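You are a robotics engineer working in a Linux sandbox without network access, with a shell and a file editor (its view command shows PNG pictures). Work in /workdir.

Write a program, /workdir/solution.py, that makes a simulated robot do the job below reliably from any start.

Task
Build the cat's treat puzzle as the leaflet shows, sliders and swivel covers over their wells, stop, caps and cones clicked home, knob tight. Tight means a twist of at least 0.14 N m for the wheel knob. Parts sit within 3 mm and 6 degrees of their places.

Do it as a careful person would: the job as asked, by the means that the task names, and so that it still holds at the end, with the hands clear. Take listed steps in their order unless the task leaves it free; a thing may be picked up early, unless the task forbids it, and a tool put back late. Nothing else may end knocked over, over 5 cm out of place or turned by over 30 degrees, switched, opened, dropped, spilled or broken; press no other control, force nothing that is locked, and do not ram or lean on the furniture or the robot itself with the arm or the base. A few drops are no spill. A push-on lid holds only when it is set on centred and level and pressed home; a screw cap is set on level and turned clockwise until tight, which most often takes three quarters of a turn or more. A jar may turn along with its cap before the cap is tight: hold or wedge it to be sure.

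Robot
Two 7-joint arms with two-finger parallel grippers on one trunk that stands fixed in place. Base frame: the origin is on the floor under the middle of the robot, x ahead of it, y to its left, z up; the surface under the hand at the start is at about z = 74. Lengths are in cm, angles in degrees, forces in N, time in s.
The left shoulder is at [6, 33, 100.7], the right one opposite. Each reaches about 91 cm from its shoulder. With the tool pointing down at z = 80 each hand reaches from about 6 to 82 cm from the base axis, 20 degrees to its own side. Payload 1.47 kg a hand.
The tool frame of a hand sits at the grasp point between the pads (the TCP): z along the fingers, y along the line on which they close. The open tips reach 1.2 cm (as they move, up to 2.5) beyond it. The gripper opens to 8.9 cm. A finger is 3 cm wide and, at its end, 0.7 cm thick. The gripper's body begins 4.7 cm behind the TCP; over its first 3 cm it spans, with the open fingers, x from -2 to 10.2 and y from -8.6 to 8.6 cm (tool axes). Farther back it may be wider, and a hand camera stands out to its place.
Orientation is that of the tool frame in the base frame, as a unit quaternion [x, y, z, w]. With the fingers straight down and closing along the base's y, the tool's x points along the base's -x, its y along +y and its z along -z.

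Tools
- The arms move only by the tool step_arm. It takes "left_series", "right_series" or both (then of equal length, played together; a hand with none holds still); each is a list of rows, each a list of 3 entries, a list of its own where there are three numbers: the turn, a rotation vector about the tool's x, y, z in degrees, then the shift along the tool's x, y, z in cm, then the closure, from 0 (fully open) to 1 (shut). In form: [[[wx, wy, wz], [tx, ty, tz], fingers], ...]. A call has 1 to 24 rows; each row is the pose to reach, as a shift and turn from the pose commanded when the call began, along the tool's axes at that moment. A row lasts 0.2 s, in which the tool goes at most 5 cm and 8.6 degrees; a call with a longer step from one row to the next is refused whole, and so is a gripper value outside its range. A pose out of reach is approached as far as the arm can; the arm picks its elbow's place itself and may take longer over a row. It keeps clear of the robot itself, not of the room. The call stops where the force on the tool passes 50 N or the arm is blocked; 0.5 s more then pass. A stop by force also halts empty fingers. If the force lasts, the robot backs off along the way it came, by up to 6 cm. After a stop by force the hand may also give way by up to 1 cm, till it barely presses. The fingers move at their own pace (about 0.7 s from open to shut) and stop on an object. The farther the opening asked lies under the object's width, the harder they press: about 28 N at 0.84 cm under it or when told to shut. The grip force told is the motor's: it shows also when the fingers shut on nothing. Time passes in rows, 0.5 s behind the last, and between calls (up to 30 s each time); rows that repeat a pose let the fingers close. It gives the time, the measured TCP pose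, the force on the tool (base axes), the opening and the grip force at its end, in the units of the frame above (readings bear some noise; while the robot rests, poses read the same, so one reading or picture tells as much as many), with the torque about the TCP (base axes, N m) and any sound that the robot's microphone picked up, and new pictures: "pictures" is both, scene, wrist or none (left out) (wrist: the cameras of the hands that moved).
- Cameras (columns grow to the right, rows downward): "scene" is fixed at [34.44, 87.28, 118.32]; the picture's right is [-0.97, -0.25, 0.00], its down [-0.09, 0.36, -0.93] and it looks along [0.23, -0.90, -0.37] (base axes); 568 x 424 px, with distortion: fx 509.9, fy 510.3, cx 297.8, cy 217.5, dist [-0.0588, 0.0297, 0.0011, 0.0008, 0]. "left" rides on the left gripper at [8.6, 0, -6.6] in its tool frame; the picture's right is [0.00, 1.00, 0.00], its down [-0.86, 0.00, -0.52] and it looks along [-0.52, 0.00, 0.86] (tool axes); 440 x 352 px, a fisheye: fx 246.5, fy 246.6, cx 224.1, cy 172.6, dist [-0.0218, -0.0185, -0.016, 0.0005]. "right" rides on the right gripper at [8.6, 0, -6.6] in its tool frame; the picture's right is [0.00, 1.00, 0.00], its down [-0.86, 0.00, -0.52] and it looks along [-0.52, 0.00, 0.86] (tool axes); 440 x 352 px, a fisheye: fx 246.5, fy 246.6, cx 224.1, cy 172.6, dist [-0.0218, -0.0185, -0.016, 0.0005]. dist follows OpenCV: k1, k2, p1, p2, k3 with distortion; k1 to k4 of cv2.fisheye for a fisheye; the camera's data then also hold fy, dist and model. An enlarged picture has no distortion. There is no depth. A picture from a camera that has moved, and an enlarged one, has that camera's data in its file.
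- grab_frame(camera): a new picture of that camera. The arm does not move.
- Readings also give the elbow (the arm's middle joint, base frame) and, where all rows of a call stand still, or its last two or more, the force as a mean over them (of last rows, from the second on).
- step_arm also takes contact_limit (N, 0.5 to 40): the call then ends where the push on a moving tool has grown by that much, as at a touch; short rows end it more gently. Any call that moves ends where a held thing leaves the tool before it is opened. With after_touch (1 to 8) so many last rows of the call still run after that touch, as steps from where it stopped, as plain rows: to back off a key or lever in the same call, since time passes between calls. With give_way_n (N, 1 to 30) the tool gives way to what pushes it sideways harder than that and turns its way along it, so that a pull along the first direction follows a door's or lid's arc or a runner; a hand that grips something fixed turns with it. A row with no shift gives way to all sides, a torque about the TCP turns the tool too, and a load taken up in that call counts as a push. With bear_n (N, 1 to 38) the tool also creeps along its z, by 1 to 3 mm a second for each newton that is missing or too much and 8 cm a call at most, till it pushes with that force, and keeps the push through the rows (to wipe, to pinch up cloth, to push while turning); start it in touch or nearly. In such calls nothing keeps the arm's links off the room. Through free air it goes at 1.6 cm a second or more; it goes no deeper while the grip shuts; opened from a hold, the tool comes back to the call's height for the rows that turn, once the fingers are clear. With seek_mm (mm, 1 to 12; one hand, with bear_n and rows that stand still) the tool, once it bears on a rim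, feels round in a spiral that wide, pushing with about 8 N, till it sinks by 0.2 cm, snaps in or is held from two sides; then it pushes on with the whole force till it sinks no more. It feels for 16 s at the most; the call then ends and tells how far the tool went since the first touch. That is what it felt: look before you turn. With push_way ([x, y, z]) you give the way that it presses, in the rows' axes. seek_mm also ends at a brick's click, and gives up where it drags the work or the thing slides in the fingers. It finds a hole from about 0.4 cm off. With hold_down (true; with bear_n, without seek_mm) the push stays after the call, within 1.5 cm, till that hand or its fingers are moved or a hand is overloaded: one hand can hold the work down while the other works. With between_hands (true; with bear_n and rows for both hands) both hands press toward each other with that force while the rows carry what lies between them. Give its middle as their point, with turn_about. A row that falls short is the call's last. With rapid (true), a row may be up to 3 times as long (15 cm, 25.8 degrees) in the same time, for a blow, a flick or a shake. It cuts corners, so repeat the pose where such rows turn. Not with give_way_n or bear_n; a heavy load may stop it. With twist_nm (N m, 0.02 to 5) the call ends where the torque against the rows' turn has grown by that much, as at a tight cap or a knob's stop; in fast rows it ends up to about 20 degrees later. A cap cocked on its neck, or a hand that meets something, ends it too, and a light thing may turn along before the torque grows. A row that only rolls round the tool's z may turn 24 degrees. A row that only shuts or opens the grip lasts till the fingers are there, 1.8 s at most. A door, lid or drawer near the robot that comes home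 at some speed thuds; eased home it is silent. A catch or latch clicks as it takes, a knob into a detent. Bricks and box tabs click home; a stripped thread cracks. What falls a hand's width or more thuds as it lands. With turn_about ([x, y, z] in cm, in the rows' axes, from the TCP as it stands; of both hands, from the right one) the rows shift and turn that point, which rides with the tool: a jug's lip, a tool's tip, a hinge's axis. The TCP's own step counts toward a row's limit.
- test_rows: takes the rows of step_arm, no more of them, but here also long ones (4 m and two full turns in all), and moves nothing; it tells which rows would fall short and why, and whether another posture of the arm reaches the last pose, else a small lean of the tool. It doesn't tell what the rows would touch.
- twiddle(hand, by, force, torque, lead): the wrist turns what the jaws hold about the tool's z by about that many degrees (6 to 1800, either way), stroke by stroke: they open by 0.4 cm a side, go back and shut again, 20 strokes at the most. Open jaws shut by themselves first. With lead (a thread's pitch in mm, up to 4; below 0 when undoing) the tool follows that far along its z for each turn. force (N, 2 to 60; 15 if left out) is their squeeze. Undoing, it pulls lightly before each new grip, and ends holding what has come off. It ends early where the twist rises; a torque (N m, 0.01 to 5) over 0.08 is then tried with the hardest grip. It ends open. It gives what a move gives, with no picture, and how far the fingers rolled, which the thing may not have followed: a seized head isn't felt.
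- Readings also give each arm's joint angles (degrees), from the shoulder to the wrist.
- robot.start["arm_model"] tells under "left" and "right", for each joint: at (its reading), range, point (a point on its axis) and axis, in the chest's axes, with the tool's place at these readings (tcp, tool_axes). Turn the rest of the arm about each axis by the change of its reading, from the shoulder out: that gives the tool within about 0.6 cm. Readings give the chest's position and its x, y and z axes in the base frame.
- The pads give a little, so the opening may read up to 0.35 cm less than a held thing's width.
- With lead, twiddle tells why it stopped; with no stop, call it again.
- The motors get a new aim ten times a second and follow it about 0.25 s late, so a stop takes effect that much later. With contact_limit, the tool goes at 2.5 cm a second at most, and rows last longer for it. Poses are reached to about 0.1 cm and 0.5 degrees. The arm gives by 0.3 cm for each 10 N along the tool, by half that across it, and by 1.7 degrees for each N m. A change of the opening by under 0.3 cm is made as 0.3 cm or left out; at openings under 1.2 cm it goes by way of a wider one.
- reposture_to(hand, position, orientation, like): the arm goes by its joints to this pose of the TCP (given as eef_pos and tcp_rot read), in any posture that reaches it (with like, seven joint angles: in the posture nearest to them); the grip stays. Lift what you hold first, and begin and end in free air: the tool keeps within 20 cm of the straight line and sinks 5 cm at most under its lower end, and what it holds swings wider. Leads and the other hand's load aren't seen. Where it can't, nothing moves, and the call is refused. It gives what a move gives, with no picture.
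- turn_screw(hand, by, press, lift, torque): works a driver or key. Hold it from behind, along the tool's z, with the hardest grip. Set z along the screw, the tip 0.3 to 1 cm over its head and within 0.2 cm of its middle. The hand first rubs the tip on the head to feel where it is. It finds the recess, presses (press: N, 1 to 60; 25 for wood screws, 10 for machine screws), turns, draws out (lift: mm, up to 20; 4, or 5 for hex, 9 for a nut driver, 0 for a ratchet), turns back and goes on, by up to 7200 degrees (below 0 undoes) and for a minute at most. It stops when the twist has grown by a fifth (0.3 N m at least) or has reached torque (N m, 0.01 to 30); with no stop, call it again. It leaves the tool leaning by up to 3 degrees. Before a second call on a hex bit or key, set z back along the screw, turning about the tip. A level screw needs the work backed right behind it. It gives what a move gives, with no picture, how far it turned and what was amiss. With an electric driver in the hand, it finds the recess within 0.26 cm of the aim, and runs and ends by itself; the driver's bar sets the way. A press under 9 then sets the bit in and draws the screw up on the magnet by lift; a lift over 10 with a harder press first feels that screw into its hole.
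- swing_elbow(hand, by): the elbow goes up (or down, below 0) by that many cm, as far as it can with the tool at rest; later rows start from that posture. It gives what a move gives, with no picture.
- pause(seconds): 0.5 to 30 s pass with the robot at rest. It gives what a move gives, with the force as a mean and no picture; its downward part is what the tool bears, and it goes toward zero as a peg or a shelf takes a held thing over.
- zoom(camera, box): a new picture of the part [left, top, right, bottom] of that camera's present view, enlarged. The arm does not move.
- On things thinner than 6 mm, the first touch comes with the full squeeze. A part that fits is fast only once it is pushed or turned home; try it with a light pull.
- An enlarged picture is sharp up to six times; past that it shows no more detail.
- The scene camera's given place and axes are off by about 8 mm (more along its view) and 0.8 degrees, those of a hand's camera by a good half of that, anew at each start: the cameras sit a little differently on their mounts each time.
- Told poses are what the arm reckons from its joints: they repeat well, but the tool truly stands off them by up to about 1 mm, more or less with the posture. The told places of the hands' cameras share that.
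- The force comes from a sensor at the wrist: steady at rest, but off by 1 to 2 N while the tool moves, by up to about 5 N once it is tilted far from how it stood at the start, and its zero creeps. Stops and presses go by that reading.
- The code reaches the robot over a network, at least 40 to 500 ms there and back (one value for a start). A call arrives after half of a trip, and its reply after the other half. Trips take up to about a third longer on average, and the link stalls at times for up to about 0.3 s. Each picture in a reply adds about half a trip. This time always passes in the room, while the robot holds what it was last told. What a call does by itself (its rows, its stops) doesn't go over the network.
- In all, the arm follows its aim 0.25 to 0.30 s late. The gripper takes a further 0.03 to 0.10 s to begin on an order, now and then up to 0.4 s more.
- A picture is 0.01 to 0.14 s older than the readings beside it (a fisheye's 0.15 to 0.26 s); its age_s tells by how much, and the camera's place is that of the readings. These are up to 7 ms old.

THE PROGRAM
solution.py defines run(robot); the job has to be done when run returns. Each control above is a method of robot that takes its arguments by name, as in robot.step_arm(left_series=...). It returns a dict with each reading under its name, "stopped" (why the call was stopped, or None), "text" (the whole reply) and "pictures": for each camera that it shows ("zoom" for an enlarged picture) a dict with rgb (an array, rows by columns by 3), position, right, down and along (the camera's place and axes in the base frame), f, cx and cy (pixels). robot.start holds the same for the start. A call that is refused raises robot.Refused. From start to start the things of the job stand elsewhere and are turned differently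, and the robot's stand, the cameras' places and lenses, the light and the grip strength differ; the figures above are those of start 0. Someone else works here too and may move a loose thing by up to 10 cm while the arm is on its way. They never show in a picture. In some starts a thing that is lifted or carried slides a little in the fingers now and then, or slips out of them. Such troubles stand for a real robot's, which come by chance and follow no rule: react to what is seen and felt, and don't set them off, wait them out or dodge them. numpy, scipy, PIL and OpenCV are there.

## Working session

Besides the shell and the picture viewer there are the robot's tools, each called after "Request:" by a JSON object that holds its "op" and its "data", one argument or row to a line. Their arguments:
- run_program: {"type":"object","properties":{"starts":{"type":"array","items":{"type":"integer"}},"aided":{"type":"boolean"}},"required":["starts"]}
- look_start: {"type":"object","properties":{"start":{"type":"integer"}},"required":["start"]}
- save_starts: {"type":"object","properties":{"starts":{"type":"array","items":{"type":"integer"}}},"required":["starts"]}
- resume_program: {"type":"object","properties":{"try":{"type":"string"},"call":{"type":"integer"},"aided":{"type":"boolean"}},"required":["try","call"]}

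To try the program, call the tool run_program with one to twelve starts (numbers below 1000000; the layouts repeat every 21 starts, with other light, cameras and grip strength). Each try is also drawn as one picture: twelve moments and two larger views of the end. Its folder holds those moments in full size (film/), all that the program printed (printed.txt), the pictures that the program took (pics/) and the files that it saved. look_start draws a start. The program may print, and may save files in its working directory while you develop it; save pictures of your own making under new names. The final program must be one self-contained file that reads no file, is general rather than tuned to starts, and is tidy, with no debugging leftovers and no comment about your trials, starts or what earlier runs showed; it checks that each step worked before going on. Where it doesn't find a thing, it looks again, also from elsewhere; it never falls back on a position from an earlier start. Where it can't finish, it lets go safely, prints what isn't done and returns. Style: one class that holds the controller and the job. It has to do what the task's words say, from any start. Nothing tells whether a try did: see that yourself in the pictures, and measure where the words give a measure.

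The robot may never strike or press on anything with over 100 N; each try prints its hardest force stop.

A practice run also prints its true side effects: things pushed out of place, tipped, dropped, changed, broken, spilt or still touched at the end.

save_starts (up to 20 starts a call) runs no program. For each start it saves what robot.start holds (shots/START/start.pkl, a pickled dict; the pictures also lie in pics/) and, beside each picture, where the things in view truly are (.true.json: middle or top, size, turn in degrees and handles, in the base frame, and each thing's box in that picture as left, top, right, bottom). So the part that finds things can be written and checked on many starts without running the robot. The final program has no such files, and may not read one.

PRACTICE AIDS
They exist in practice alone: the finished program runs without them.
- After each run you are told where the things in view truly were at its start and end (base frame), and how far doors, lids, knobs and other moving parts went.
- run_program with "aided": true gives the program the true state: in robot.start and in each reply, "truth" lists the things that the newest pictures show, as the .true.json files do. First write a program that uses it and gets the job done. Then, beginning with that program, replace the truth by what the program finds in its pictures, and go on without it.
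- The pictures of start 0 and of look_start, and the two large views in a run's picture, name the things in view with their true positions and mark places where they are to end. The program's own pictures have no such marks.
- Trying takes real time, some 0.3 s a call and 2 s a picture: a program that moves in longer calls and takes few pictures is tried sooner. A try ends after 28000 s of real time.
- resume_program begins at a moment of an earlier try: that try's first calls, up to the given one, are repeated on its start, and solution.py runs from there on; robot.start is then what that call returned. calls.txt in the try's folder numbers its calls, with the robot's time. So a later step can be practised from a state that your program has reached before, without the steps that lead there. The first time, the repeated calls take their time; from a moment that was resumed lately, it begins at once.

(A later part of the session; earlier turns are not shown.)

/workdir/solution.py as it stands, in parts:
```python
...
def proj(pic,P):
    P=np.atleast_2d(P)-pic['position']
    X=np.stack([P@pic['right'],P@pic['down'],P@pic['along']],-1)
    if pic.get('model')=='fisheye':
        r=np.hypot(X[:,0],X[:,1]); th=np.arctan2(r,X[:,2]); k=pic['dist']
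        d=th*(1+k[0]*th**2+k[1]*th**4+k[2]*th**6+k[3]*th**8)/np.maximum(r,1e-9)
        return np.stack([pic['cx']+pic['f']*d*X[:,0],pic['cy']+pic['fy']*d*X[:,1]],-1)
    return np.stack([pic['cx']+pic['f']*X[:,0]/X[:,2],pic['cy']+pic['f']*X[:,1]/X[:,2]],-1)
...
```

View /workdir/v/a.png

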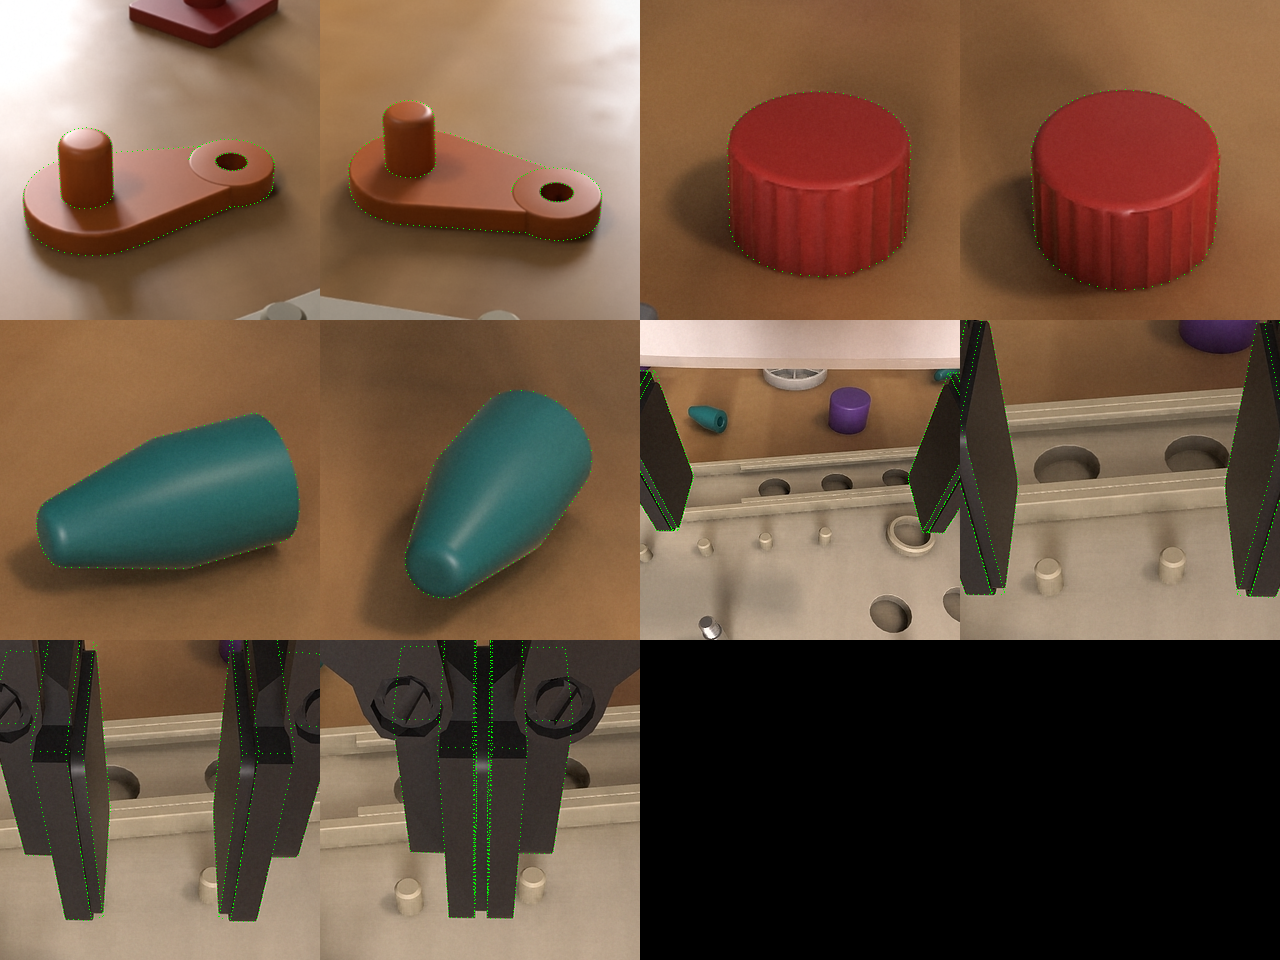

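```bash
cd /workdir
cat > dev/core.py <<'EOF'
"""Builds the cat's treat puzzle with two arms and their hand cameras.

Lengths are in cm, angles in degrees, poses are 4 x 4 matrices in the base frame.
"""
from functools import lru_cache
from itertools import product
from types import SimpleNamespace as Record

import cv2
import numpy as np
from numpy.linalg import inv, norm
from scipy import fft
from scipy.optimize import least_squares
from scipy.spatial import ConvexHull
from scipy.spatial.transform import Rotation

HANDS = ("left", "right")
SIDE = {"left": 1, "right": -1}
TABLE_Z = 74.0
FULL_GAP = 8.88
UP = np.array([0.0, 0.0, 1.0])


# ---------------------------------------------------------------- poses

def rot(axis, degrees):
    return Rotation.from_euler(axis, degrees, degrees=True).as_matrix()


def rigid(point=(0, 0, 0), turn=None):
    pose = np.eye(4)
    pose[:3, 3] = point
    if turn is not None:
        pose[:3, :3] = turn
    return pose


def flat(x, y, z, yaw=0.0):
    return rigid((x, y, z), rot("z", yaw))


def raised(pose, height):
    return rigid(UP * height) @ pose


def apply(pose, points):
    return np.asarray(points, float) @ pose[:3, :3].T + pose[:3, 3]


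def nudged(pose, step, axes=np.eye(3)):
    """The pose shifted (cm) and turned (radians) about its own origin, along the given axes."""
    turn = Rotation.from_rotvec(axes @ step[3:]).as_matrix()
    return rigid(pose[:3, 3] + axes @ step[:3], turn @ pose[:3, :3])


def wrap(degrees, period=360.0):
    return (degrees + period / 2) % period - period / 2


def azimuth(vector):
    return np.degrees(np.arctan2(vector[1], vector[0]))


def angle_between(a, b):
    return np.degrees(Rotation.from_matrix(a[:3, :3].T @ b[:3, :3]).magnitude())


def hand_turn(heading, pitch):
    """Tool axes with the camera on the side of `heading` and the fingers pitched toward that side."""
    return rot("z", heading) @ np.diag([1.0, -1.0, -1.0]) @ rot("y", pitch)


def heading_of(tool):
    return azimuth(tool[:3, 1]) + 90


# ---------------------------------------------------------------- shapes

def circle(x, y, z, radius, count=32):
    angles = (np.arange(count) + 0.5) * 2 * np.pi / count
    return np.stack([x + radius * np.cos(angles), y + radius * np.sin(angles), np.full(count, z)], -1)


def lathe(x, y, profile, count=32):
    return np.vstack([circle(x, y, z, radius, count) for radius, z in profile])


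def rounded(radius, foot, top, fillet):
    """Profile of a cylinder with a rounded top edge."""
    arc = np.radians([0, 30, 60, 90])
    return [(radius, foot)] + list(zip(radius - fillet * (1 - np.cos(arc)), top - fillet * (1 - np.sin(arc))))


def box(xs, ys, zs):
    return np.array(list(product(xs, ys, zs)), float)


def rounded_box(half_x, half_y, foot, top, corner, fillet):
    return np.vstack([lathe(sx * (half_x - corner), sy * (half_y - corner), rounded(corner, foot, top, fillet), 16)
                      for sx, sy in product((-1, 1), repeat=2)])


def make_shape(solids, rims=(), step=0.2):
    """A union of convex solids and rims of holes (loop, normal), with sample points along all edges."""
    planes, edges = [], []
    for index, points in enumerate(solids):
        hull = ConvexHull(points)
        normals = hull.equations[:, :3]
        planes.append(np.unique(np.round(hull.equations, 6), axis=0))
        for face, (corners, neighbours) in enumerate(zip(hull.simplices, hull.neighbors)):
            for j, other in enumerate(neighbours):
                if other > face and normals[face] @ normals[other] < 1 - 1e-7:
                    edges.append((points[corners[j - 1]], points[corners[j - 2]], normals[face], normals[other], index))
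    for loop, normal in rims:
        edges += [(a, b, normal, normal, -1) for a, b in zip(loop, np.roll(loop, 1, 0))]
    start, end, left, right, owner = (np.array(column) for column in zip(*edges))
    length = norm(end - start, axis=1)
    count = np.maximum(1, np.round(length / step)).astype(int)
    edge = np.repeat(np.arange(len(edges)), count)
    along = np.concatenate([(np.arange(n) + 0.5) / n for n in count])[:, None]
    corners = np.vstack(solids)
    centre = (corners.min(0) + corners.max(0)) / 2
    return Record(
        solids=solids, planes=planes, corners=corners, centre=centre, radius=norm(corners - centre, axis=1).max(),
        balls=[(s.mean(0), norm(s - s.mean(0), axis=1).max()) for s in solids],
        points=start[edge] + (end - start)[edge] * along, tangents=((end - start) / length[:, None])[edge],
        left=left[edge], right=right[edge], owner=owner[edge], weight=(length / count / step)[edge].clip(0, 1),
        sharp=((left * right).sum(1) < 0.75)[edge] | (owner[edge] < 0))


def hidden(shape, eye, points, owner=None, grow=-0.02):
    """Which of the points the shape hides from the eye (all in the shape's frame)."""
    result = np.zeros(len(points), bool)
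    rays = points - eye
    rays = rays / norm(rays, axis=1, keepdims=True)
    for index, (planes, (middle, radius)) in enumerate(zip(shape.planes, shape.balls)):
        offset = middle - eye
        near = offset @ offset - (rays @ offset) ** 2 < (radius + 2 * abs(grow)) ** 2
        near &= ~result if owner is None else ~result & (owner != index)
        if not near.any():
            continue
        at_eye = planes[:, :3] @ eye + planes[:, 3] - grow
        at_point = points[near] @ planes[:, :3].T + planes[:, 3] - grow
        crossing = at_eye / np.where(at_eye == at_point, 1e-9, at_eye - at_point)
        enters = np.where((at_eye > 0) & (at_point <= 0), crossing, 0).max(1)
        leaves = np.where((at_eye <= 0) & (at_point > 0), crossing, 1).min(1)
        result[near] = (enters < leaves) & ~((at_eye > 0) & (at_point > 0)).any(1)
    return result


# ---------------------------------------------------------------- the kit, as the leaflet shows it

BOARD_HEIGHT = 2.2
BOARD_HALF = (15.0, 10.5)
TRACK_Y = -7.53
TRACK_HEIGHT = 0.94
BAY_X = 8.76
SLIDER_WELLS = [(-11.8 + 5.2 * i, TRACK_Y) for i in range(4)]
COVER_WELLS = [(-12.2 + 4.8 * i, 4.4) for i in range(3)]
PINS = [(x, 8.4) for x, _ in COVER_WELLS]
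RINGS = [(-11.8, -1.32), (-5.6, -1.32)]
PEGS = [(0.6 + 4.2 * i, -1.82) for i in range(4)]
POST = (7.8, 5.36)


def board_shape():
    solids = [box((-15, 15), (-10.5, 10.5), (-1.95, 0))]
    solids += [lathe(x, y, [(1.71, 0), (1.71, 0.49), (1.56, 0.64)]) for x, y in RINGS]
    solids += [lathe(x, y, [(0.4, 0), (0.4, 1.9), (0.3, 2.0)], 16) for x, y in PINS]
    solids += [lathe(x, y, [(0.455, 0), (0.455, 0.9), (0.355, 1.0)], 16) for x, y in PEGS]
    solids += [lathe(*POST, [(0.48, 0), (0.48, 2.7)], 16), lathe(*POST, [(0.375, 2.7), (0.375, 3.76)], 16)]
    for side in (-1, 1):
        lip, inner, outer = (TRACK_Y + side * half for half in (1.77, 2.27, 2.78))
        solids += [box((-14.6, 11.6), (inner, outer), (0, TRACK_HEIGHT)),
                   box((-14.13, 6.4), (lip, inner), (0.7, TRACK_HEIGHT))]
    solids += [box(xs, (TRACK_Y - 2.27, TRACK_Y + 2.27), (0, TRACK_HEIGHT)) for xs in ((-14.6, -14.13), (11.12, 11.6))]
    rims = [(circle(x, y, 0, 1.295), UP) for x, y in SLIDER_WELLS + COVER_WELLS]
    rims += [(circle(x, y, 0.64, 1.295), UP) for x, y in RINGS]
    return make_shape(solids, rims, step=0.3)


BOARD = board_shape()
SHAPES = {
    "slider": make_shape([rounded_box(2.0, 2.2, 0, 0.57, 0.3, 0.07), lathe(0, 0, rounded(0.8, 0.57, 2.58, 0.23))]),
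    "stop": make_shape([rounded_box(2.15, 2.2, 0, 0.98, 0.1, 0.07), rounded_box(1.3, 0.7, 0.98, 2.58, 0.16, 0.14)]),
    "cover": make_shape(
        [np.vstack([lathe(0, 0.2, rounded(1.9, 0, 0.67, 0.05)), lathe(0, 4.2, rounded(0.97, 0, 0.67, 0.05))]),
         lathe(0, 4.2, rounded(1.2, 0, 0.7, 0.05)), lathe(0, 0, rounded(0.7, 0.67, 2.39, 0.24))],
        [(circle(0, 4.2, 0.7, 0.445), UP)]),
    "cap": make_shape([lathe(0, 0, rounded(1.0, 0, 1.6, 0.17))]),
    "hat": make_shape([lathe(0, 0, rounded(2.1, 0, 2.8, 0.17))]),
    "cone": make_shape([lathe(0, 0, [(1.1, 0), (1.1, 1.8), (0.555, 3.77), (0.47, 3.92), (0.34, 3.98)])]),
    "wheel": make_shape([lathe(0, 0, [(4.1, 0), (4.1, 1.2)], 48), lathe(0, 0, [(1.3, 1.2), (1.3, 2.55)])],
                        [(circle(0, 0, 1.2, 3.8, 48), UP), (circle(0, 0, 2.55, 0.555), UP)]),
    "knob": make_shape([lathe(0, 0, rounded(1.5, 0, 1.8, 0.18))]),
}


# ---------------------------------------------------------------- the hand

CAMERA = np.array([8.6, 0.0, -6.6])


def tip_depth(gap):
    """How far the finger tips reach beyond the TCP; they swing on links."""
    return np.sqrt(5.5 ** 2 - (gap / 2 - 0.9) ** 2) - 3.0


@lru_cache(maxsize=None)
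def hand_shape(gap):
    """Fingers, links and palm as the hand's camera sees them; the first six solids are the finger ends."""
    tip, half = tip_depth(gap), max(gap / 2, 0.005)
    ends, rest = [], [box((-3.8, 3.8), (-5.5, 5.5), (-9, -5.6))]
    for side in (-1, 1):
        pad, blade, rib = (side * (half + depth) for depth in (0.22, 0.73, 1.37))
        ends += [box((-1.46, 1.46), (side * half, pad), (tip - 3.4, tip - 0.06)),
                 box((-1.5, 1.5), (pad, blade), (tip - 3.4, tip)),
                 box((-0.9, 0.9), (blade, rib), (tip - 3.4, tip - 1.17))]
        rest.append(np.vstack([box((-1.5, 1.5), (side * half, side * (half + 1.9)), (tip - 3.2,)),
                               box((-1.7, 1.7), (side * half, side * (half + 3.6)), (tip - 5.6,)),
                               box((-1.9, 1.9), (side * 1.0, side * 5.5), (-7.0,))]))
    return make_shape(ends + rest, step=0.15)


# ---------------------------------------------------------------- pictures

def make_view(picture, tool, gap, mount):
    """A picture with its camera's pose; `mount` corrects the told pose, in the tool's frame."""
    axes = np.stack([picture["right"], picture["down"], picture["along"]], 1)
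    rgb = cv2.GaussianBlur(picture["rgb"].astype(np.float32) / 255, (0, 0), 0.7)
    view = Record(
        rgb=rgb, lab=cv2.cvtColor(rgb, cv2.COLOR_RGB2Lab), size=np.array(rgb.shape[1::-1]),
        focal=np.array([picture["f"], picture.get("fy", picture["f"])]), middle=np.array([picture["cx"], picture["cy"]]),
        fisheye=picture.get("dist"), told=rigid(picture["position"], Rotation.from_matrix(axes).as_matrix()),
        tool=tool, hand=hand_shape(round(gap, 1)))
    view.grain = max(0.25, float(np.median(norm(np.diff(view.lab, axis=1), axis=2))))
    return remounted(view, mount)


def remounted(view, mount):
    return Record(**{**vars(view), "camera": view.tool @ mount @ inv(view.tool) @ view.told})


def project(view, points):
    local = apply(inv(view.camera), points)
    if view.fisheye is None:
        return view.middle + view.focal * local[..., :2] / np.maximum(local[..., 2:], 1e-3)
    across = np.maximum(norm(local[..., :2], axis=-1), 1e-9)
    angle = np.minimum(np.arctan2(across, local[..., 2]), 1.3)
    bent = angle * (1 + sum(k * angle ** (2 * i + 2) for i, k in enumerate(view.fisheye[:4])))
    return view.middle + view.focal * local[..., :2] * (bent / across)[..., None]


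def in_picture(view, pixels, border=4):
    inside = ((pixels > border) & (pixels < view.size - 1 - border)).all(-1)
    if view.fisheye is not None:
        inside &= norm((pixels - view.middle) / view.focal, axis=-1) < 0.92
    return inside


def sample(image, pixels):
    pixels = pixels.astype(np.float32)
    return cv2.remap(image, pixels[..., 0], pixels[..., 1], cv2.INTER_LINEAR, borderMode=cv2.BORDER_REPLICATE)


def blocked(view, points, blockers=(), grow=0.06):
    """Which points are out of the picture or behind the hand or another (shape, pose)."""
    result = ~in_picture(view, project(view, points))
    for shape, pose in [(view.hand, view.tool), *blockers]:
        back, open_ = inv(pose), np.flatnonzero(~result)
        result[open_] = hidden(shape, apply(back, view.camera[:3, 3]), apply(back, points[open_]), grow=grow)
    return result


def visible_edges(view, shape, pose, blockers=()):
    """Indices of the shape's edge samples that the view shows as an outline or a crease."""
    eye = apply(inv(pose), view.camera[:3, 3])
    left, right = (((eye - shape.points) * normals).sum(1) > 0 for normals in (shape.left, shape.right))
    index = np.flatnonzero((left ^ right) | (left & right & shape.sharp))
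    index = index[in_picture(view, project(view, apply(pose, shape.points[index])))]
    index = index[~hidden(shape, eye, shape.points[index], shape.owner[index])]
    if shape is view.hand:
        return index[(shape.owner[index] < 6) & (shape.points[index, 2] > shape.corners[:, 2].max() - 2.2)]
    return index[~blocked(view, apply(pose, shape.points[index]), blockers, grow=0.02)]


def edge_pixels(view, shape, pose, index):
    """The samples' places in space and in the picture, and the edges' normals there."""
    points = apply(pose, shape.points[index])
    pixels = project(view, points)
    along = project(view, points + 0.01 * shape.tangents[index] @ pose[:3, :3].T) - pixels
    along /= norm(along, axis=1, keepdims=True) + 1e-12
    return points, pixels, along[:, ::-1] * [1, -1]


def pixels_per_cm(view, points):
    return view.focal[0] / np.median(norm(np.atleast_2d(points) - view.camera[:3, 3], axis=1))


LAB_WEIGHTS = np.float32([0.8, 1, 1])


def edge_profiles(view, pixels, normals, reach, pitch):
    """Edge strength along each normal, in units of the picture's grain."""
    count = int(np.ceil(reach / pitch)) + 2
    offsets = np.arange(-count, count + 1) * pitch
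    lines = pixels[:, None] + offsets[:, None] * normals[:, None]
    sideways = (normals[:, ::-1] * [1, -1])[:, None]
    colours = sum(sample(view.lab, lines + shift * sideways) for shift in (-1.5, 0, 1.5)) / 3
    return offsets[1:-1], norm((colours[:, 2:] - colours[:, :-2]) * LAB_WEIGHTS, axis=2) / (2 * pitch * view.grain)


def nearest_edges(view, pixels, normals, reach):
    """Offset and strength of the most likely edge along each normal."""
    pitch = 0.5 if reach < 8 else 1.0
    offsets, strength = edge_profiles(view, pixels, normals, reach, pitch)
    middle = strength[:, 1:-1]
    peaks = (middle >= strength[:, :-2]) & (middle > strength[:, 2:])
    best = np.where(peaks, np.sqrt(middle) * np.exp(-(offsets[1:-1] / reach) ** 2), 0).argmax(1)
    rows = np.arange(len(best))
    before, peak, after = (strength[rows, best + k] for k in range(3))
    fine = (0.5 * (before - after) / np.minimum(before - 2 * peak + after, -1e-6)).clip(-1, 1)
    return offsets[best + 1] + pitch * fine, np.where(peaks[rows, best], peak, 0)


def fit(views, shape, pose, sigma, reaches=(0.3, 0.2, 0.12, 0.08, 0.05, 0.05), axes=np.eye(3), blockers=(), prior=None):
    """Move a shape until its edges lie on the pictures' edges.

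    `sigma` tells how far it may shift (cm) and turn (degrees) along `axes` from `prior`.
    Gives the pose, the share of the edges that were found, and how many samples were in view.
    """
    prior = pose if prior is None else prior
    stiffness = 1 / np.maximum(np.r_[sigma[:3], np.radians(sigma[3:])], 1e-6) ** 2
    found = total = 0.0
    for reach in reaches:
        moved = np.r_[axes.T @ (pose[:3, 3] - prior[:3, 3]),
                      axes.T @ Rotation.from_matrix(pose[:3, :3] @ prior[:3, :3].T).as_rotvec()]
        matrix, vector = np.diag(stiffness), -stiffness * moved
        found = total = 0.0
        for view in views:
            index = visible_edges(view, shape, pose, blockers)
            if len(index) < 5:
                continue
            points, pixels, normals = edge_pixels(view, shape, pose, index)
            scale = pixels_per_cm(view, points)
            span = max(2.0, reach * scale)
            offsets, strength = nearest_edges(view, pixels, normals, span)
            slope = np.stack([((project(view, points + 1e-3 * axis) - pixels) * normals).sum(1) / 1e-3
                              for axis in axes.T], 1)
            jacobian = np.hstack([slope, np.cross((points - pose[:3, 3]) @ axes, slope)])
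            spread = max(0.6, span / 3)
            weight = shape.weight[index] * ((strength - 1.5) / 4).clip(0, 1) / (1 + (offsets / spread) ** 2) ** 2 / spread ** 2
            matrix += jacobian.T @ (jacobian * weight[:, None])
            vector += jacobian.T @ (weight * offsets)
            found += shape.weight[index] @ ((strength > 2.5) & (np.abs(offsets) < max(0.9, 0.035 * scale)))
            total += shape.weight[index].sum()
        pose = nudged(pose, np.linalg.solve(matrix, vector), axes)
    return Record(pose=pose, share=found / max(total, 1e-6), seen=total)


def edge_field(lab, grain):
    """Each pixel's edge direction as a complex number (at twice the angle), of length 0 to 1 by its strength."""
    dx, dy = (cv2.Sobel(lab, -1, *order) * (LAB_WEIGHTS / 8) for order in ((1, 0), (0, 1)))
    field = (dx * dx - dy * dy).sum(2) + 2j * (dx * dy).sum(2)
    power = np.abs(field) + 1e-9
    return field / power * np.sqrt(power) / (np.sqrt(power) + 6 * grain)


def best_shift(view, shape, pose, reach, blockers=(), keep_height=True):
    """Slide a shape across the picture by up to `reach` cm to where its edges match best: (score, pose)."""
    index = visible_edges(view, shape, pose, blockers)
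    if len(index) < 5:
        return 0.0, pose
    points, pixels, normals = edge_pixels(view, shape, pose, index)
    if not hasattr(view, "field"):
        view.field = edge_field(view.lab, view.grain).astype(np.complex64)
    span = int(np.ceil(reach * pixels_per_cm(view, points)))
    field = np.pad(view.field, span)
    wanted = (normals[:, 0] - 1j * normals[:, 1]) ** 2 * shape.weight[index]
    scores = sum(field[v:v + 2 * span + 1, u:u + 2 * span + 1] * np.complex64(w)
                 for (u, v), w in zip(np.round(pixels).astype(int), wanted)).real
    row, column = np.unravel_index(scores.argmax(), scores.shape)
    middle = points.mean(0)
    ways = np.eye(3)[:2] if keep_height else view.camera[:3, :2].T
    slope = (project(view, middle + 0.01 * ways) - project(view, middle)).T / 0.01
    shift = np.linalg.solve(slope, [column - span, row - span]) @ ways
    return scores[row, column] / shape.weight[index].sum(), rigid(shift) @ pose
EOF
cat > dev/job0.py <<'EOF'


class Builder:
    def __init__(self, robot):
        self.robot = robot
        self.state = dict(robot.start)
        self.closure = {hand: 0.0 for hand in HANDS}
        self.mount = {hand: np.eye(4) for hand in HANDS}
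        self.shoulder = {hand: np.array(self.state["chest position"]) + robot.start["arm_model"][hand]["point"][1]
                         for hand in HANDS}

    def tool(self, hand):
        return rigid(self.state[hand + "_eef_pos"], Rotation.from_quat(self.state[hand + "_tcp_rot"]).as_matrix())

    def call(self, name, **arguments):
        reply = getattr(self.robot, name)(**arguments)
        self.state.update(reply)
        return reply

    def bearing(self, hand, tool):
        return azimuth(tool[:3, 3] - self.shoulder[hand])

    def between(self, hand, start, end, step=4.6, turn=8.0):
        headings = [self.bearing(hand, p) + wrap(heading_of(p) - self.bearing(hand, p)) for p in (start, end)]
        leans = [Rotation.from_matrix(rot("z", -h) @ p[:3, :3]) for h, p in zip(headings, (start, end))]
        lean = (leans[0].inv() * leans[1]).as_rotvec()
        swing = headings[1] - headings[0]
        count = max(1, int(np.ceil(max(norm(end[:3, 3] - start[:3, 3]) / step, np.hypot(swing, np.degrees(norm(lean))) / turn))))
        return [rigid(start[:3, 3] + (end[:3, 3] - start[:3, 3]) * t,
                      rot("z", headings[0] + swing * t) @ (leans[0] * Rotation.from_rotvec(lean * t)).as_matrix())
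                for t in np.arange(1, count + 1) / count]

    def rows(self, hand, origin, poses):
        steps = [inv(origin) @ pose for pose in poses]
        return [[Rotation.from_matrix(s[:3, :3]).as_rotvec(degrees=True).tolist(), s[:3, 3].tolist(), self.closure[hand]] for s in steps]

    def move(self, hand, *targets, step=4.6, settle=2, **options):
        origin = self.tool(hand)
        poses = [p for a, b in zip((origin, *targets), targets) for p in self.between(hand, a, b, step)]
        poses += poses[-1:] * settle
        for first in range(0, len(poses), 24):
            chunk = poses[first:first + 24]
            reply = self.call("step_arm", **{hand + "_series": self.rows(hand, origin, chunk)}, **options)
            if reply["stopped"]:
                break
            origin = chunk[-1]
        return reply

    def home(self, hand):
        tool = rigid((36, 40 * SIDE[hand], 108), hand_turn(0, 0))
        self.call("reposture_to", hand=hand, position=tool[:3, 3].tolist(),
                  orientation=Rotation.from_matrix(tool[:3, :3]).as_quat().tolist(), like=[0, -10, 0, 125, 0, 60, 0])
EOF
cat dev/core.py dev/job0.py > solution.py; cat >> solution.py <<'EOF'
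import pickle
def run(robot):
    b=Builder(robot)
    def say(h,tag):
        s=b.state; print(tag,h,s['time_s'],s[h+'_eef_pos'],[round(x) for x in s[h+'_joint angles']],s[h+'_elbow'],[l for l in s['text'].split('\n') if not l.startswith(('left_','right_','chest','time')) and 'allow' not in l])
    for h in HANDS:
        b.home(h); say(h,'home')
    out=[]
    for h in HANDS:
        b.closure[h]=1.
        for x,y in ([(46,32),(74,32),(72,2)] if h=='left' else [(46,-2),(74,-32),(46,-32)]):
            R=hand_turn(b.bearing(h,flat(x,y,0)),25)
            b.move(h,rigid(np.array([x,y,112])-R@CAMERA,R)); say(h,'s')
            r=b.call('grab_frame',camera=h)
            out.append((h,r['pictures'][h],b.tool(h),b.state[h+'_finger_gap']))
        b.move(h,rigid((36,40*SIDE[h],108),hand_turn(0,0))); say(h,'back')
    pickle.dump(out,open('survey.pkl','wb'))
EOF
```

```text
(no output)
```

Request:
{"op": "run_program", "data": {
  "starts": [1,4,5]
}}

```text
start 1: the program ran to its end; ended at 31 s after 16 calls; force stops 0; side effects: none; picture: runs/006_start1/film.png
truly, at the start (base frame, cm): puzzle board middle [55.1, 5.1, 77.0], turned 7.0 degrees; red slider middle [65.0, 24.4, 75.3], turned -153.0 degrees; yellow slider middle [58.0, 29.7, 75.3], turned -74.0 degrees; green slider middle [74.2, 26.4, 75.3], turned 36.0 degrees; blue slider middle [77.7, 34.2, 75.3], turned 111.0 degrees; swivel cover middle [50.1, 45.7, 75.2], turned 36.0 degrees; swivel cover middle [37.7, 28.5, 75.2], turned -67.0 degrees; swivel cover middle [71.8, 41.8, 75.2], turned -84.0 degrees; treat hat middle [41.8, -12.1, 75.4], turned 7.0 degrees; treat hat middle [50.3, -24.1, 75.4], turned 175.0 degrees; treat wheel middle [82.6, -25.2, 75.3], turned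 -128.0 degrees; track stop middle [48.2, -39.2, 75.3], turned 150.0 degrees; pin cap middle [76.0, 12.5, 74.8], turned 67.0 degrees; pin cap middle [50.4, 29.6, 74.8], turned 81.0 degrees; pin cap middle [69.3, 32.7, 74.8], turned 138.0 degrees; paw cone middle [71.2, -16.9, 75.1], turned 47.0 degrees
truly, at the end (base frame, cm): puzzle board middle [55.1, 5.1, 77.0], turned 7.0 degrees; red slider middle [65.0, 24.4, 75.3], turned -153.0 degrees; yellow slider middle [58.0, 29.7, 75.3], turned -74.0 degrees; green slider middle [74.2, 26.4, 75.3], turned 36.0 degrees; blue slider middle [77.7, 34.2, 75.3], turned 111.0 degrees; swivel cover middle [50.1, 45.7, 75.2], turned 36.0 degrees; swivel cover middle [37.7, 28.5, 75.2], turned -67.0 degrees; swivel cover middle [71.8, 41.8, 75.2], turned -84.0 degrees; treat hat middle [41.8, -12.1, 75.4], turned 7.0 degrees; treat hat middle [50.3, -24.1, 75.4], turned 175.0 degrees; treat wheel middle [82.6, -25.2, 75.3], turned -128.0 degrees; track stop middle [48.2, -39.2, 75.3], turned 150.0 degrees; pin cap middle [76.0, 12.5, 74.8], turned 67.0 degrees; pin cap middle [50.4, 29.6, 74.8], turned 81.0 degrees; pin cap middle [69.3, 32.7, 74.8], turned 138.0 degrees; paw cone middle [71.2, -16.9, 75.1], turned 47.0 degrees
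home left 3.4 [35.99, 40.04, 107.98] [-11, -33, -1, 128, -1, 85, -12] [-5.4, 30.8, 128.09] []
home right 7.0 [36.02, -39.99, 108.04] [-12, -33, 0, 128, 0, 85, -13] [-5.4, -30.6, 128.1] []
s left 9.0 [41.0, 32.18, 102.41] [-6, -46, 6, 154, 7, 47, -5] [-11.22, 30.7, 124.9] []
s left 12.2 [68.99, 32.05, 102.39] [-8, 12, 9, 102, -3, 41, 2] [17.2, 33.71, 128.31] []
s left 15.3 [67.36, 4.1, 102.26] [10, 23, 18, 88, -10, 45, 6] [21.3, 28.6, 125.81] []
back left 19.2 [35.97, 39.96, 108.04] [-12, -33, -1, 128, 0, 85, -13] [-5.3, 30.59, 128.2] []
s right 22.0 [42.09, -5.0, 102.52] [12, -23, 24, 137, 16, 40, -12] [-1.49, -32.3, 129.5] []
s right 25.5 [69.01, -32.15, 102.53] [-8, 12, 10, 102, -3, 41, 2] [17.21, -33.69, 128.31] []
s right 28.6 [40.99, -32.14, 102.34] [-7, -46, 8, 154, 8, 47, -6] [-11.3, -30.1, 124.8] []
back right 31.2 [36.03, -40.02, 107.99] [-13, -33, 0, 128, 0, 85, -14] [-5.3, -30.5, 128.1] []

start 4: the program ran to its end; ended at 29 s after 16 calls; force stops 0; side effects: none; picture: runs/006_start4/film.png
truly, at the start (base frame, cm): puzzle board middle [55.6, -8.0, 77.0], turned 175.0 degrees; red slider middle [35.4, 20.7, 75.3], turned 123.0 degrees; yellow slider middle [72.4, 25.9, 75.3], turned 46.0 degrees; green slider middle [49.8, 24.5, 75.3], turned -12.0 degrees; blue slider middle [44.9, 14.6, 75.3], turned 57.0 degrees; swivel cover middle [57.8, 28.3, 75.2], turned -92.0 degrees; swivel cover middle [47.7, 38.1, 75.2], turned 66.0 degrees; swivel cover middle [68.8, 15.7, 75.2], turned -20.0 degrees; treat hat middle [34.4, -23.8, 75.4], turned 89.0 degrees; treat hat middle [80.5, -33.0, 75.4], turned 119.0 degrees; treat wheel middle [65.9, -40.1, 75.3], turned -95.0 degrees; track stop middle [31.6, -35.1, 75.3], turned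 98.0 degrees; pin cap middle [38.4, 28.0, 74.8], turned 6.0 degrees; pin cap middle [74.7, 14.3, 74.8], turned 66.0 degrees; pin cap middle [60.1, 35.5, 74.8], turned 16.0 degrees; paw cone middle [80.4, -44.7, 75.1], turned -139.0 degrees
truly, at the end (base frame, cm): puzzle board middle [55.6, -8.0, 77.0], turned 175.0 degrees; red slider middle [35.4, 20.7, 75.3], turned 123.0 degrees; yellow slider middle [72.4, 25.9, 75.3], turned 46.0 degrees; green slider middle [49.8, 24.5, 75.3], turned -12.0 degrees; blue slider middle [44.9, 14.6, 75.3], turned 57.0 degrees; swivel cover middle [57.8, 28.3, 75.2], turned -92.0 degrees; swivel cover middle [47.7, 38.1, 75.2], turned 66.0 degrees; swivel cover middle [68.8, 15.7, 75.2], turned -20.0 degrees; treat hat middle [34.4, -23.8, 75.4], turned 89.0 degrees; treat hat middle [80.5, -33.0, 75.4], turned 119.0 degrees; treat wheel middle [65.9, -40.1, 75.3], turned -95.0 degrees; track stop middle [31.6, -35.1, 75.3], turned 98.0 degrees; pin cap middle [38.4, 28.0, 74.8], turned 6.0 degrees; pin cap middle [74.7, 14.3, 74.8], turned 66.0 degrees; pin cap middle [60.1, 35.5, 74.8], turned 16.0 degrees; paw cone middle [80.4, -44.7, 75.1], turned -139.0 degrees
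home left 3.5 [35.95, 39.98, 108.02] [-12, -33, -1, 128, 0, 85, -13] [-5.49, 30.5, 128.08] []
home right 6.9 [36.02, -40.05, 107.94] [-12, -33, -1, 129, 0, 84, -13] [-5.39, -30.71, 128.11] []
s left 8.8 [41.03, 32.24, 102.36] [-7, -46, 7, 154, 8, 47, -6] [-11.13, 30.31, 124.9] []
s left 11.6 [69.04, 31.91, 102.31] [-9, 12, 11, 102, -4, 42, 2] [17.41, 33.79, 128.18] []
s left 14.3 [67.35, 4.12, 102.43] [9, 23, 20, 88, -11, 45, 6] [21.41, 28.79, 125.8] []
back left 17.9 [35.87, 39.86, 107.98] [-12, -34, -1, 129, 0, 85, -13] [-5.62, 30.6, 128.01] []
s right 20.7 [42.16, -5.09, 102.35] [12, -23, 24, 137, 16, 40, -11] [-1.49, -32.3, 129.5] []
s right 23.9 [69.11, -32.06, 102.22] [-8, 13, 9, 101, -2, 42, 1] [17.51, -33.7, 128.2] []
s right 26.7 [40.99, -31.98, 102.29] [-7, -46, 8, 154, 8, 47, -6] [-11.3, -30.21, 124.79] []
back right 28.8 [36.01, -39.96, 108.09] [-12, -33, 0, 128, 0, 85, -13] [-5.2, -30.6, 128.2] []

start 5: the program ran to its end; ended at 27 s after 16 calls; force stops 0; side effects: none; picture: runs/006_start5/film.png
truly, at the start (base frame, cm): puzzle board middle [57.8, 5.4, 77.0], turned 87.0 degrees; red slider middle [61.2, 31.4, 75.3], turned 100.0 degrees; yellow slider middle [60.5, 38.5, 75.3], turned 99.0 degrees; green slider middle [87.1, 32.3, 75.3], turned -155.0 degrees; blue slider middle [73.4, 2.9, 75.3], turned -51.0 degrees; swivel cover middle [54.2, 48.5, 75.2], turned -118.0 degrees; swivel cover middle [46.0, 43.2, 75.2], turned -168.0 degrees; swivel cover middle [77.9, 40.6, 75.2], turned 68.0 degrees; treat hat middle [37.9, -1.6, 75.4], turned 55.0 degrees; treat hat middle [38.8, -12.9, 75.4], turned 86.0 degrees; treat wheel middle [76.9, -37.6, 75.3], turned 44.0 degrees; track stop middle [73.3, -15.1,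 75.3], turned -71.0 degrees; pin cap middle [50.1, 33.4, 74.8], turned 67.0 degrees; pin cap middle [67.4, 30.7, 74.8], turned -147.0 degrees; pin cap middle [51.5, 28.2, 74.8], turned 35.0 degrees; paw cone middle [66.7, -38.0, 75.1], turned 76.0 degrees
truly, at the end (base frame, cm): puzzle board middle [57.8, 5.4, 77.0], turned 87.0 degrees; red slider middle [61.2, 31.4, 75.3], turned 100.0 degrees; yellow slider middle [60.5, 38.5, 75.3], turned 99.0 degrees; green slider middle [87.1, 32.3, 75.3], turned -155.0 degrees; blue slider middle [73.4, 2.9, 75.3], turned -51.0 degrees; swivel cover middle [54.2, 48.5, 75.2], turned -118.0 degrees; swivel cover middle [46.0, 43.2, 75.2], turned -168.0 degrees; swivel cover middle [77.9, 40.6, 75.2], turned 68.0 degrees; treat hat middle [37.9, -1.6, 75.4], turned 55.0 degrees; treat hat middle [38.8, -12.9, 75.4], turned 86.0 degrees; treat wheel middle [76.9, -37.6, 75.3], turned 44.0 degrees; track stop middle [73.3, -15.1, 75.3], turned -71.0 degrees; pin cap middle [50.1, 33.4, 74.8], turned 67.0 degrees; pin cap middle [67.4, 30.7, 74.8], turned -147.0 degrees; pin cap middle [51.5, 28.2, 74.8], turned 35.0 degrees; paw cone middle [66.7, -38.0, 75.1], turned 76.0 degrees
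home left 3.4 [36.01, 40.0, 107.98] [-12, -33, 0, 128, 0, 85, -13] [-5.4, 30.6, 128.11] []
home right 6.7 [36.03, -40.04, 107.98] [-12, -33, -1, 128, 0, 85, -13] [-5.29, -30.6, 128.11] []
s left 8.5 [40.97, 32.18, 102.31] [-6, -46, 6, 154, 8, 47, -7] [-11.21, 30.5, 124.91] []
s left 11.0 [69.0, 32.11, 102.46] [-9, 12, 10, 102, -4, 41, 3] [17.21, 33.71, 128.29] []
s left 13.6 [67.46, 4.09, 102.5] [9, 23, 20, 88, -11, 46, 6] [21.4, 28.7, 125.8] []
back left 17.0 [35.94, 39.99, 107.82] [-12, -33, -1, 129, 0, 84, -13] [-5.38, 30.61, 128.1] []
s right 19.6 [42.1, -5.06, 102.3] [11, -23, 24, 138, 16, 40, -12] [-1.51, -32.3, 129.5] []
s right 22.6 [69.04, -32.13, 102.37] [-8, 12, 10, 102, -3, 41, 2] [17.29, -33.71, 128.2] []
s right 25.3 [41.0, -32.16, 102.37] [-7, -46, 7, 154, 8, 47, -7] [-11.2, -30.19, 124.8] []
back right 27.2 [35.95, -40.0, 108.03] [-12, -33, 0, 128, 0, 85, -13] [-5.4, -30.51, 128.1] []
```

```bash
cd /workdir; ls runs; cat runs/*start4/printed.txt; cat runs/*start4/calls.txt | head -3
```

```text
003_start0
004_start0
005_start0
006_start1
006_start4
006_start5
home left 3.5 [35.95, 39.98, 108.02] [-12, -33, -1, 128, 0, 85, -13] [-5.49, 30.5, 128.08] []
home right 6.9 [36.02, -40.05, 107.94] [-12, -33, -1, 129, 0, 84, -13] [-5.39, -30.71, 128.11] []
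s left 8.8 [41.03, 32.24, 102.36] [-7, -46, 7, 154, 8, 47, -6] [-11.13, 30.31, 124.9] []
s left 11.6 [69.04, 31.91, 102.31] [-9, 12, 11, 102, -4, 42, 2] [17.41, 33.79, 128.18] []
s left 14.3 [67.35, 4.12, 102.43] [9, 23, 20, 88, -11, 45, 6] [21.41, 28.79, 125.8] []
back left 17.9 [35.87, 39.86, 107.98] [-12, -34, -1, 129, 0, 85, -13] [-5.62, 30.6, 128.01] []
s right 20.7 [42.16, -5.09, 102.35] [12, -23, 24, 137, 16, 40, -11] [-1.49, -32.3, 129.5] []
s right 23.9 [69.11, -32.06, 102.22] [-8, 13, 9, 101, -2, 42, 1] [17.51, -33.7, 128.2] []
s right 26.7 [40.99, -31.98, 102.29] [-7, -46, 8, 154, 8, 47, -6] [-11.3, -30.21, 124.79] []
back right 28.8 [36.01, -39.96, 108.09] [-12, -33, 0, 128, 0, 85, -13] [-5.2, -30.6, 128.2] []
1 3.5 s reposture_to
2 6.9 s reposture_to
3 8.8 s step_arm
```

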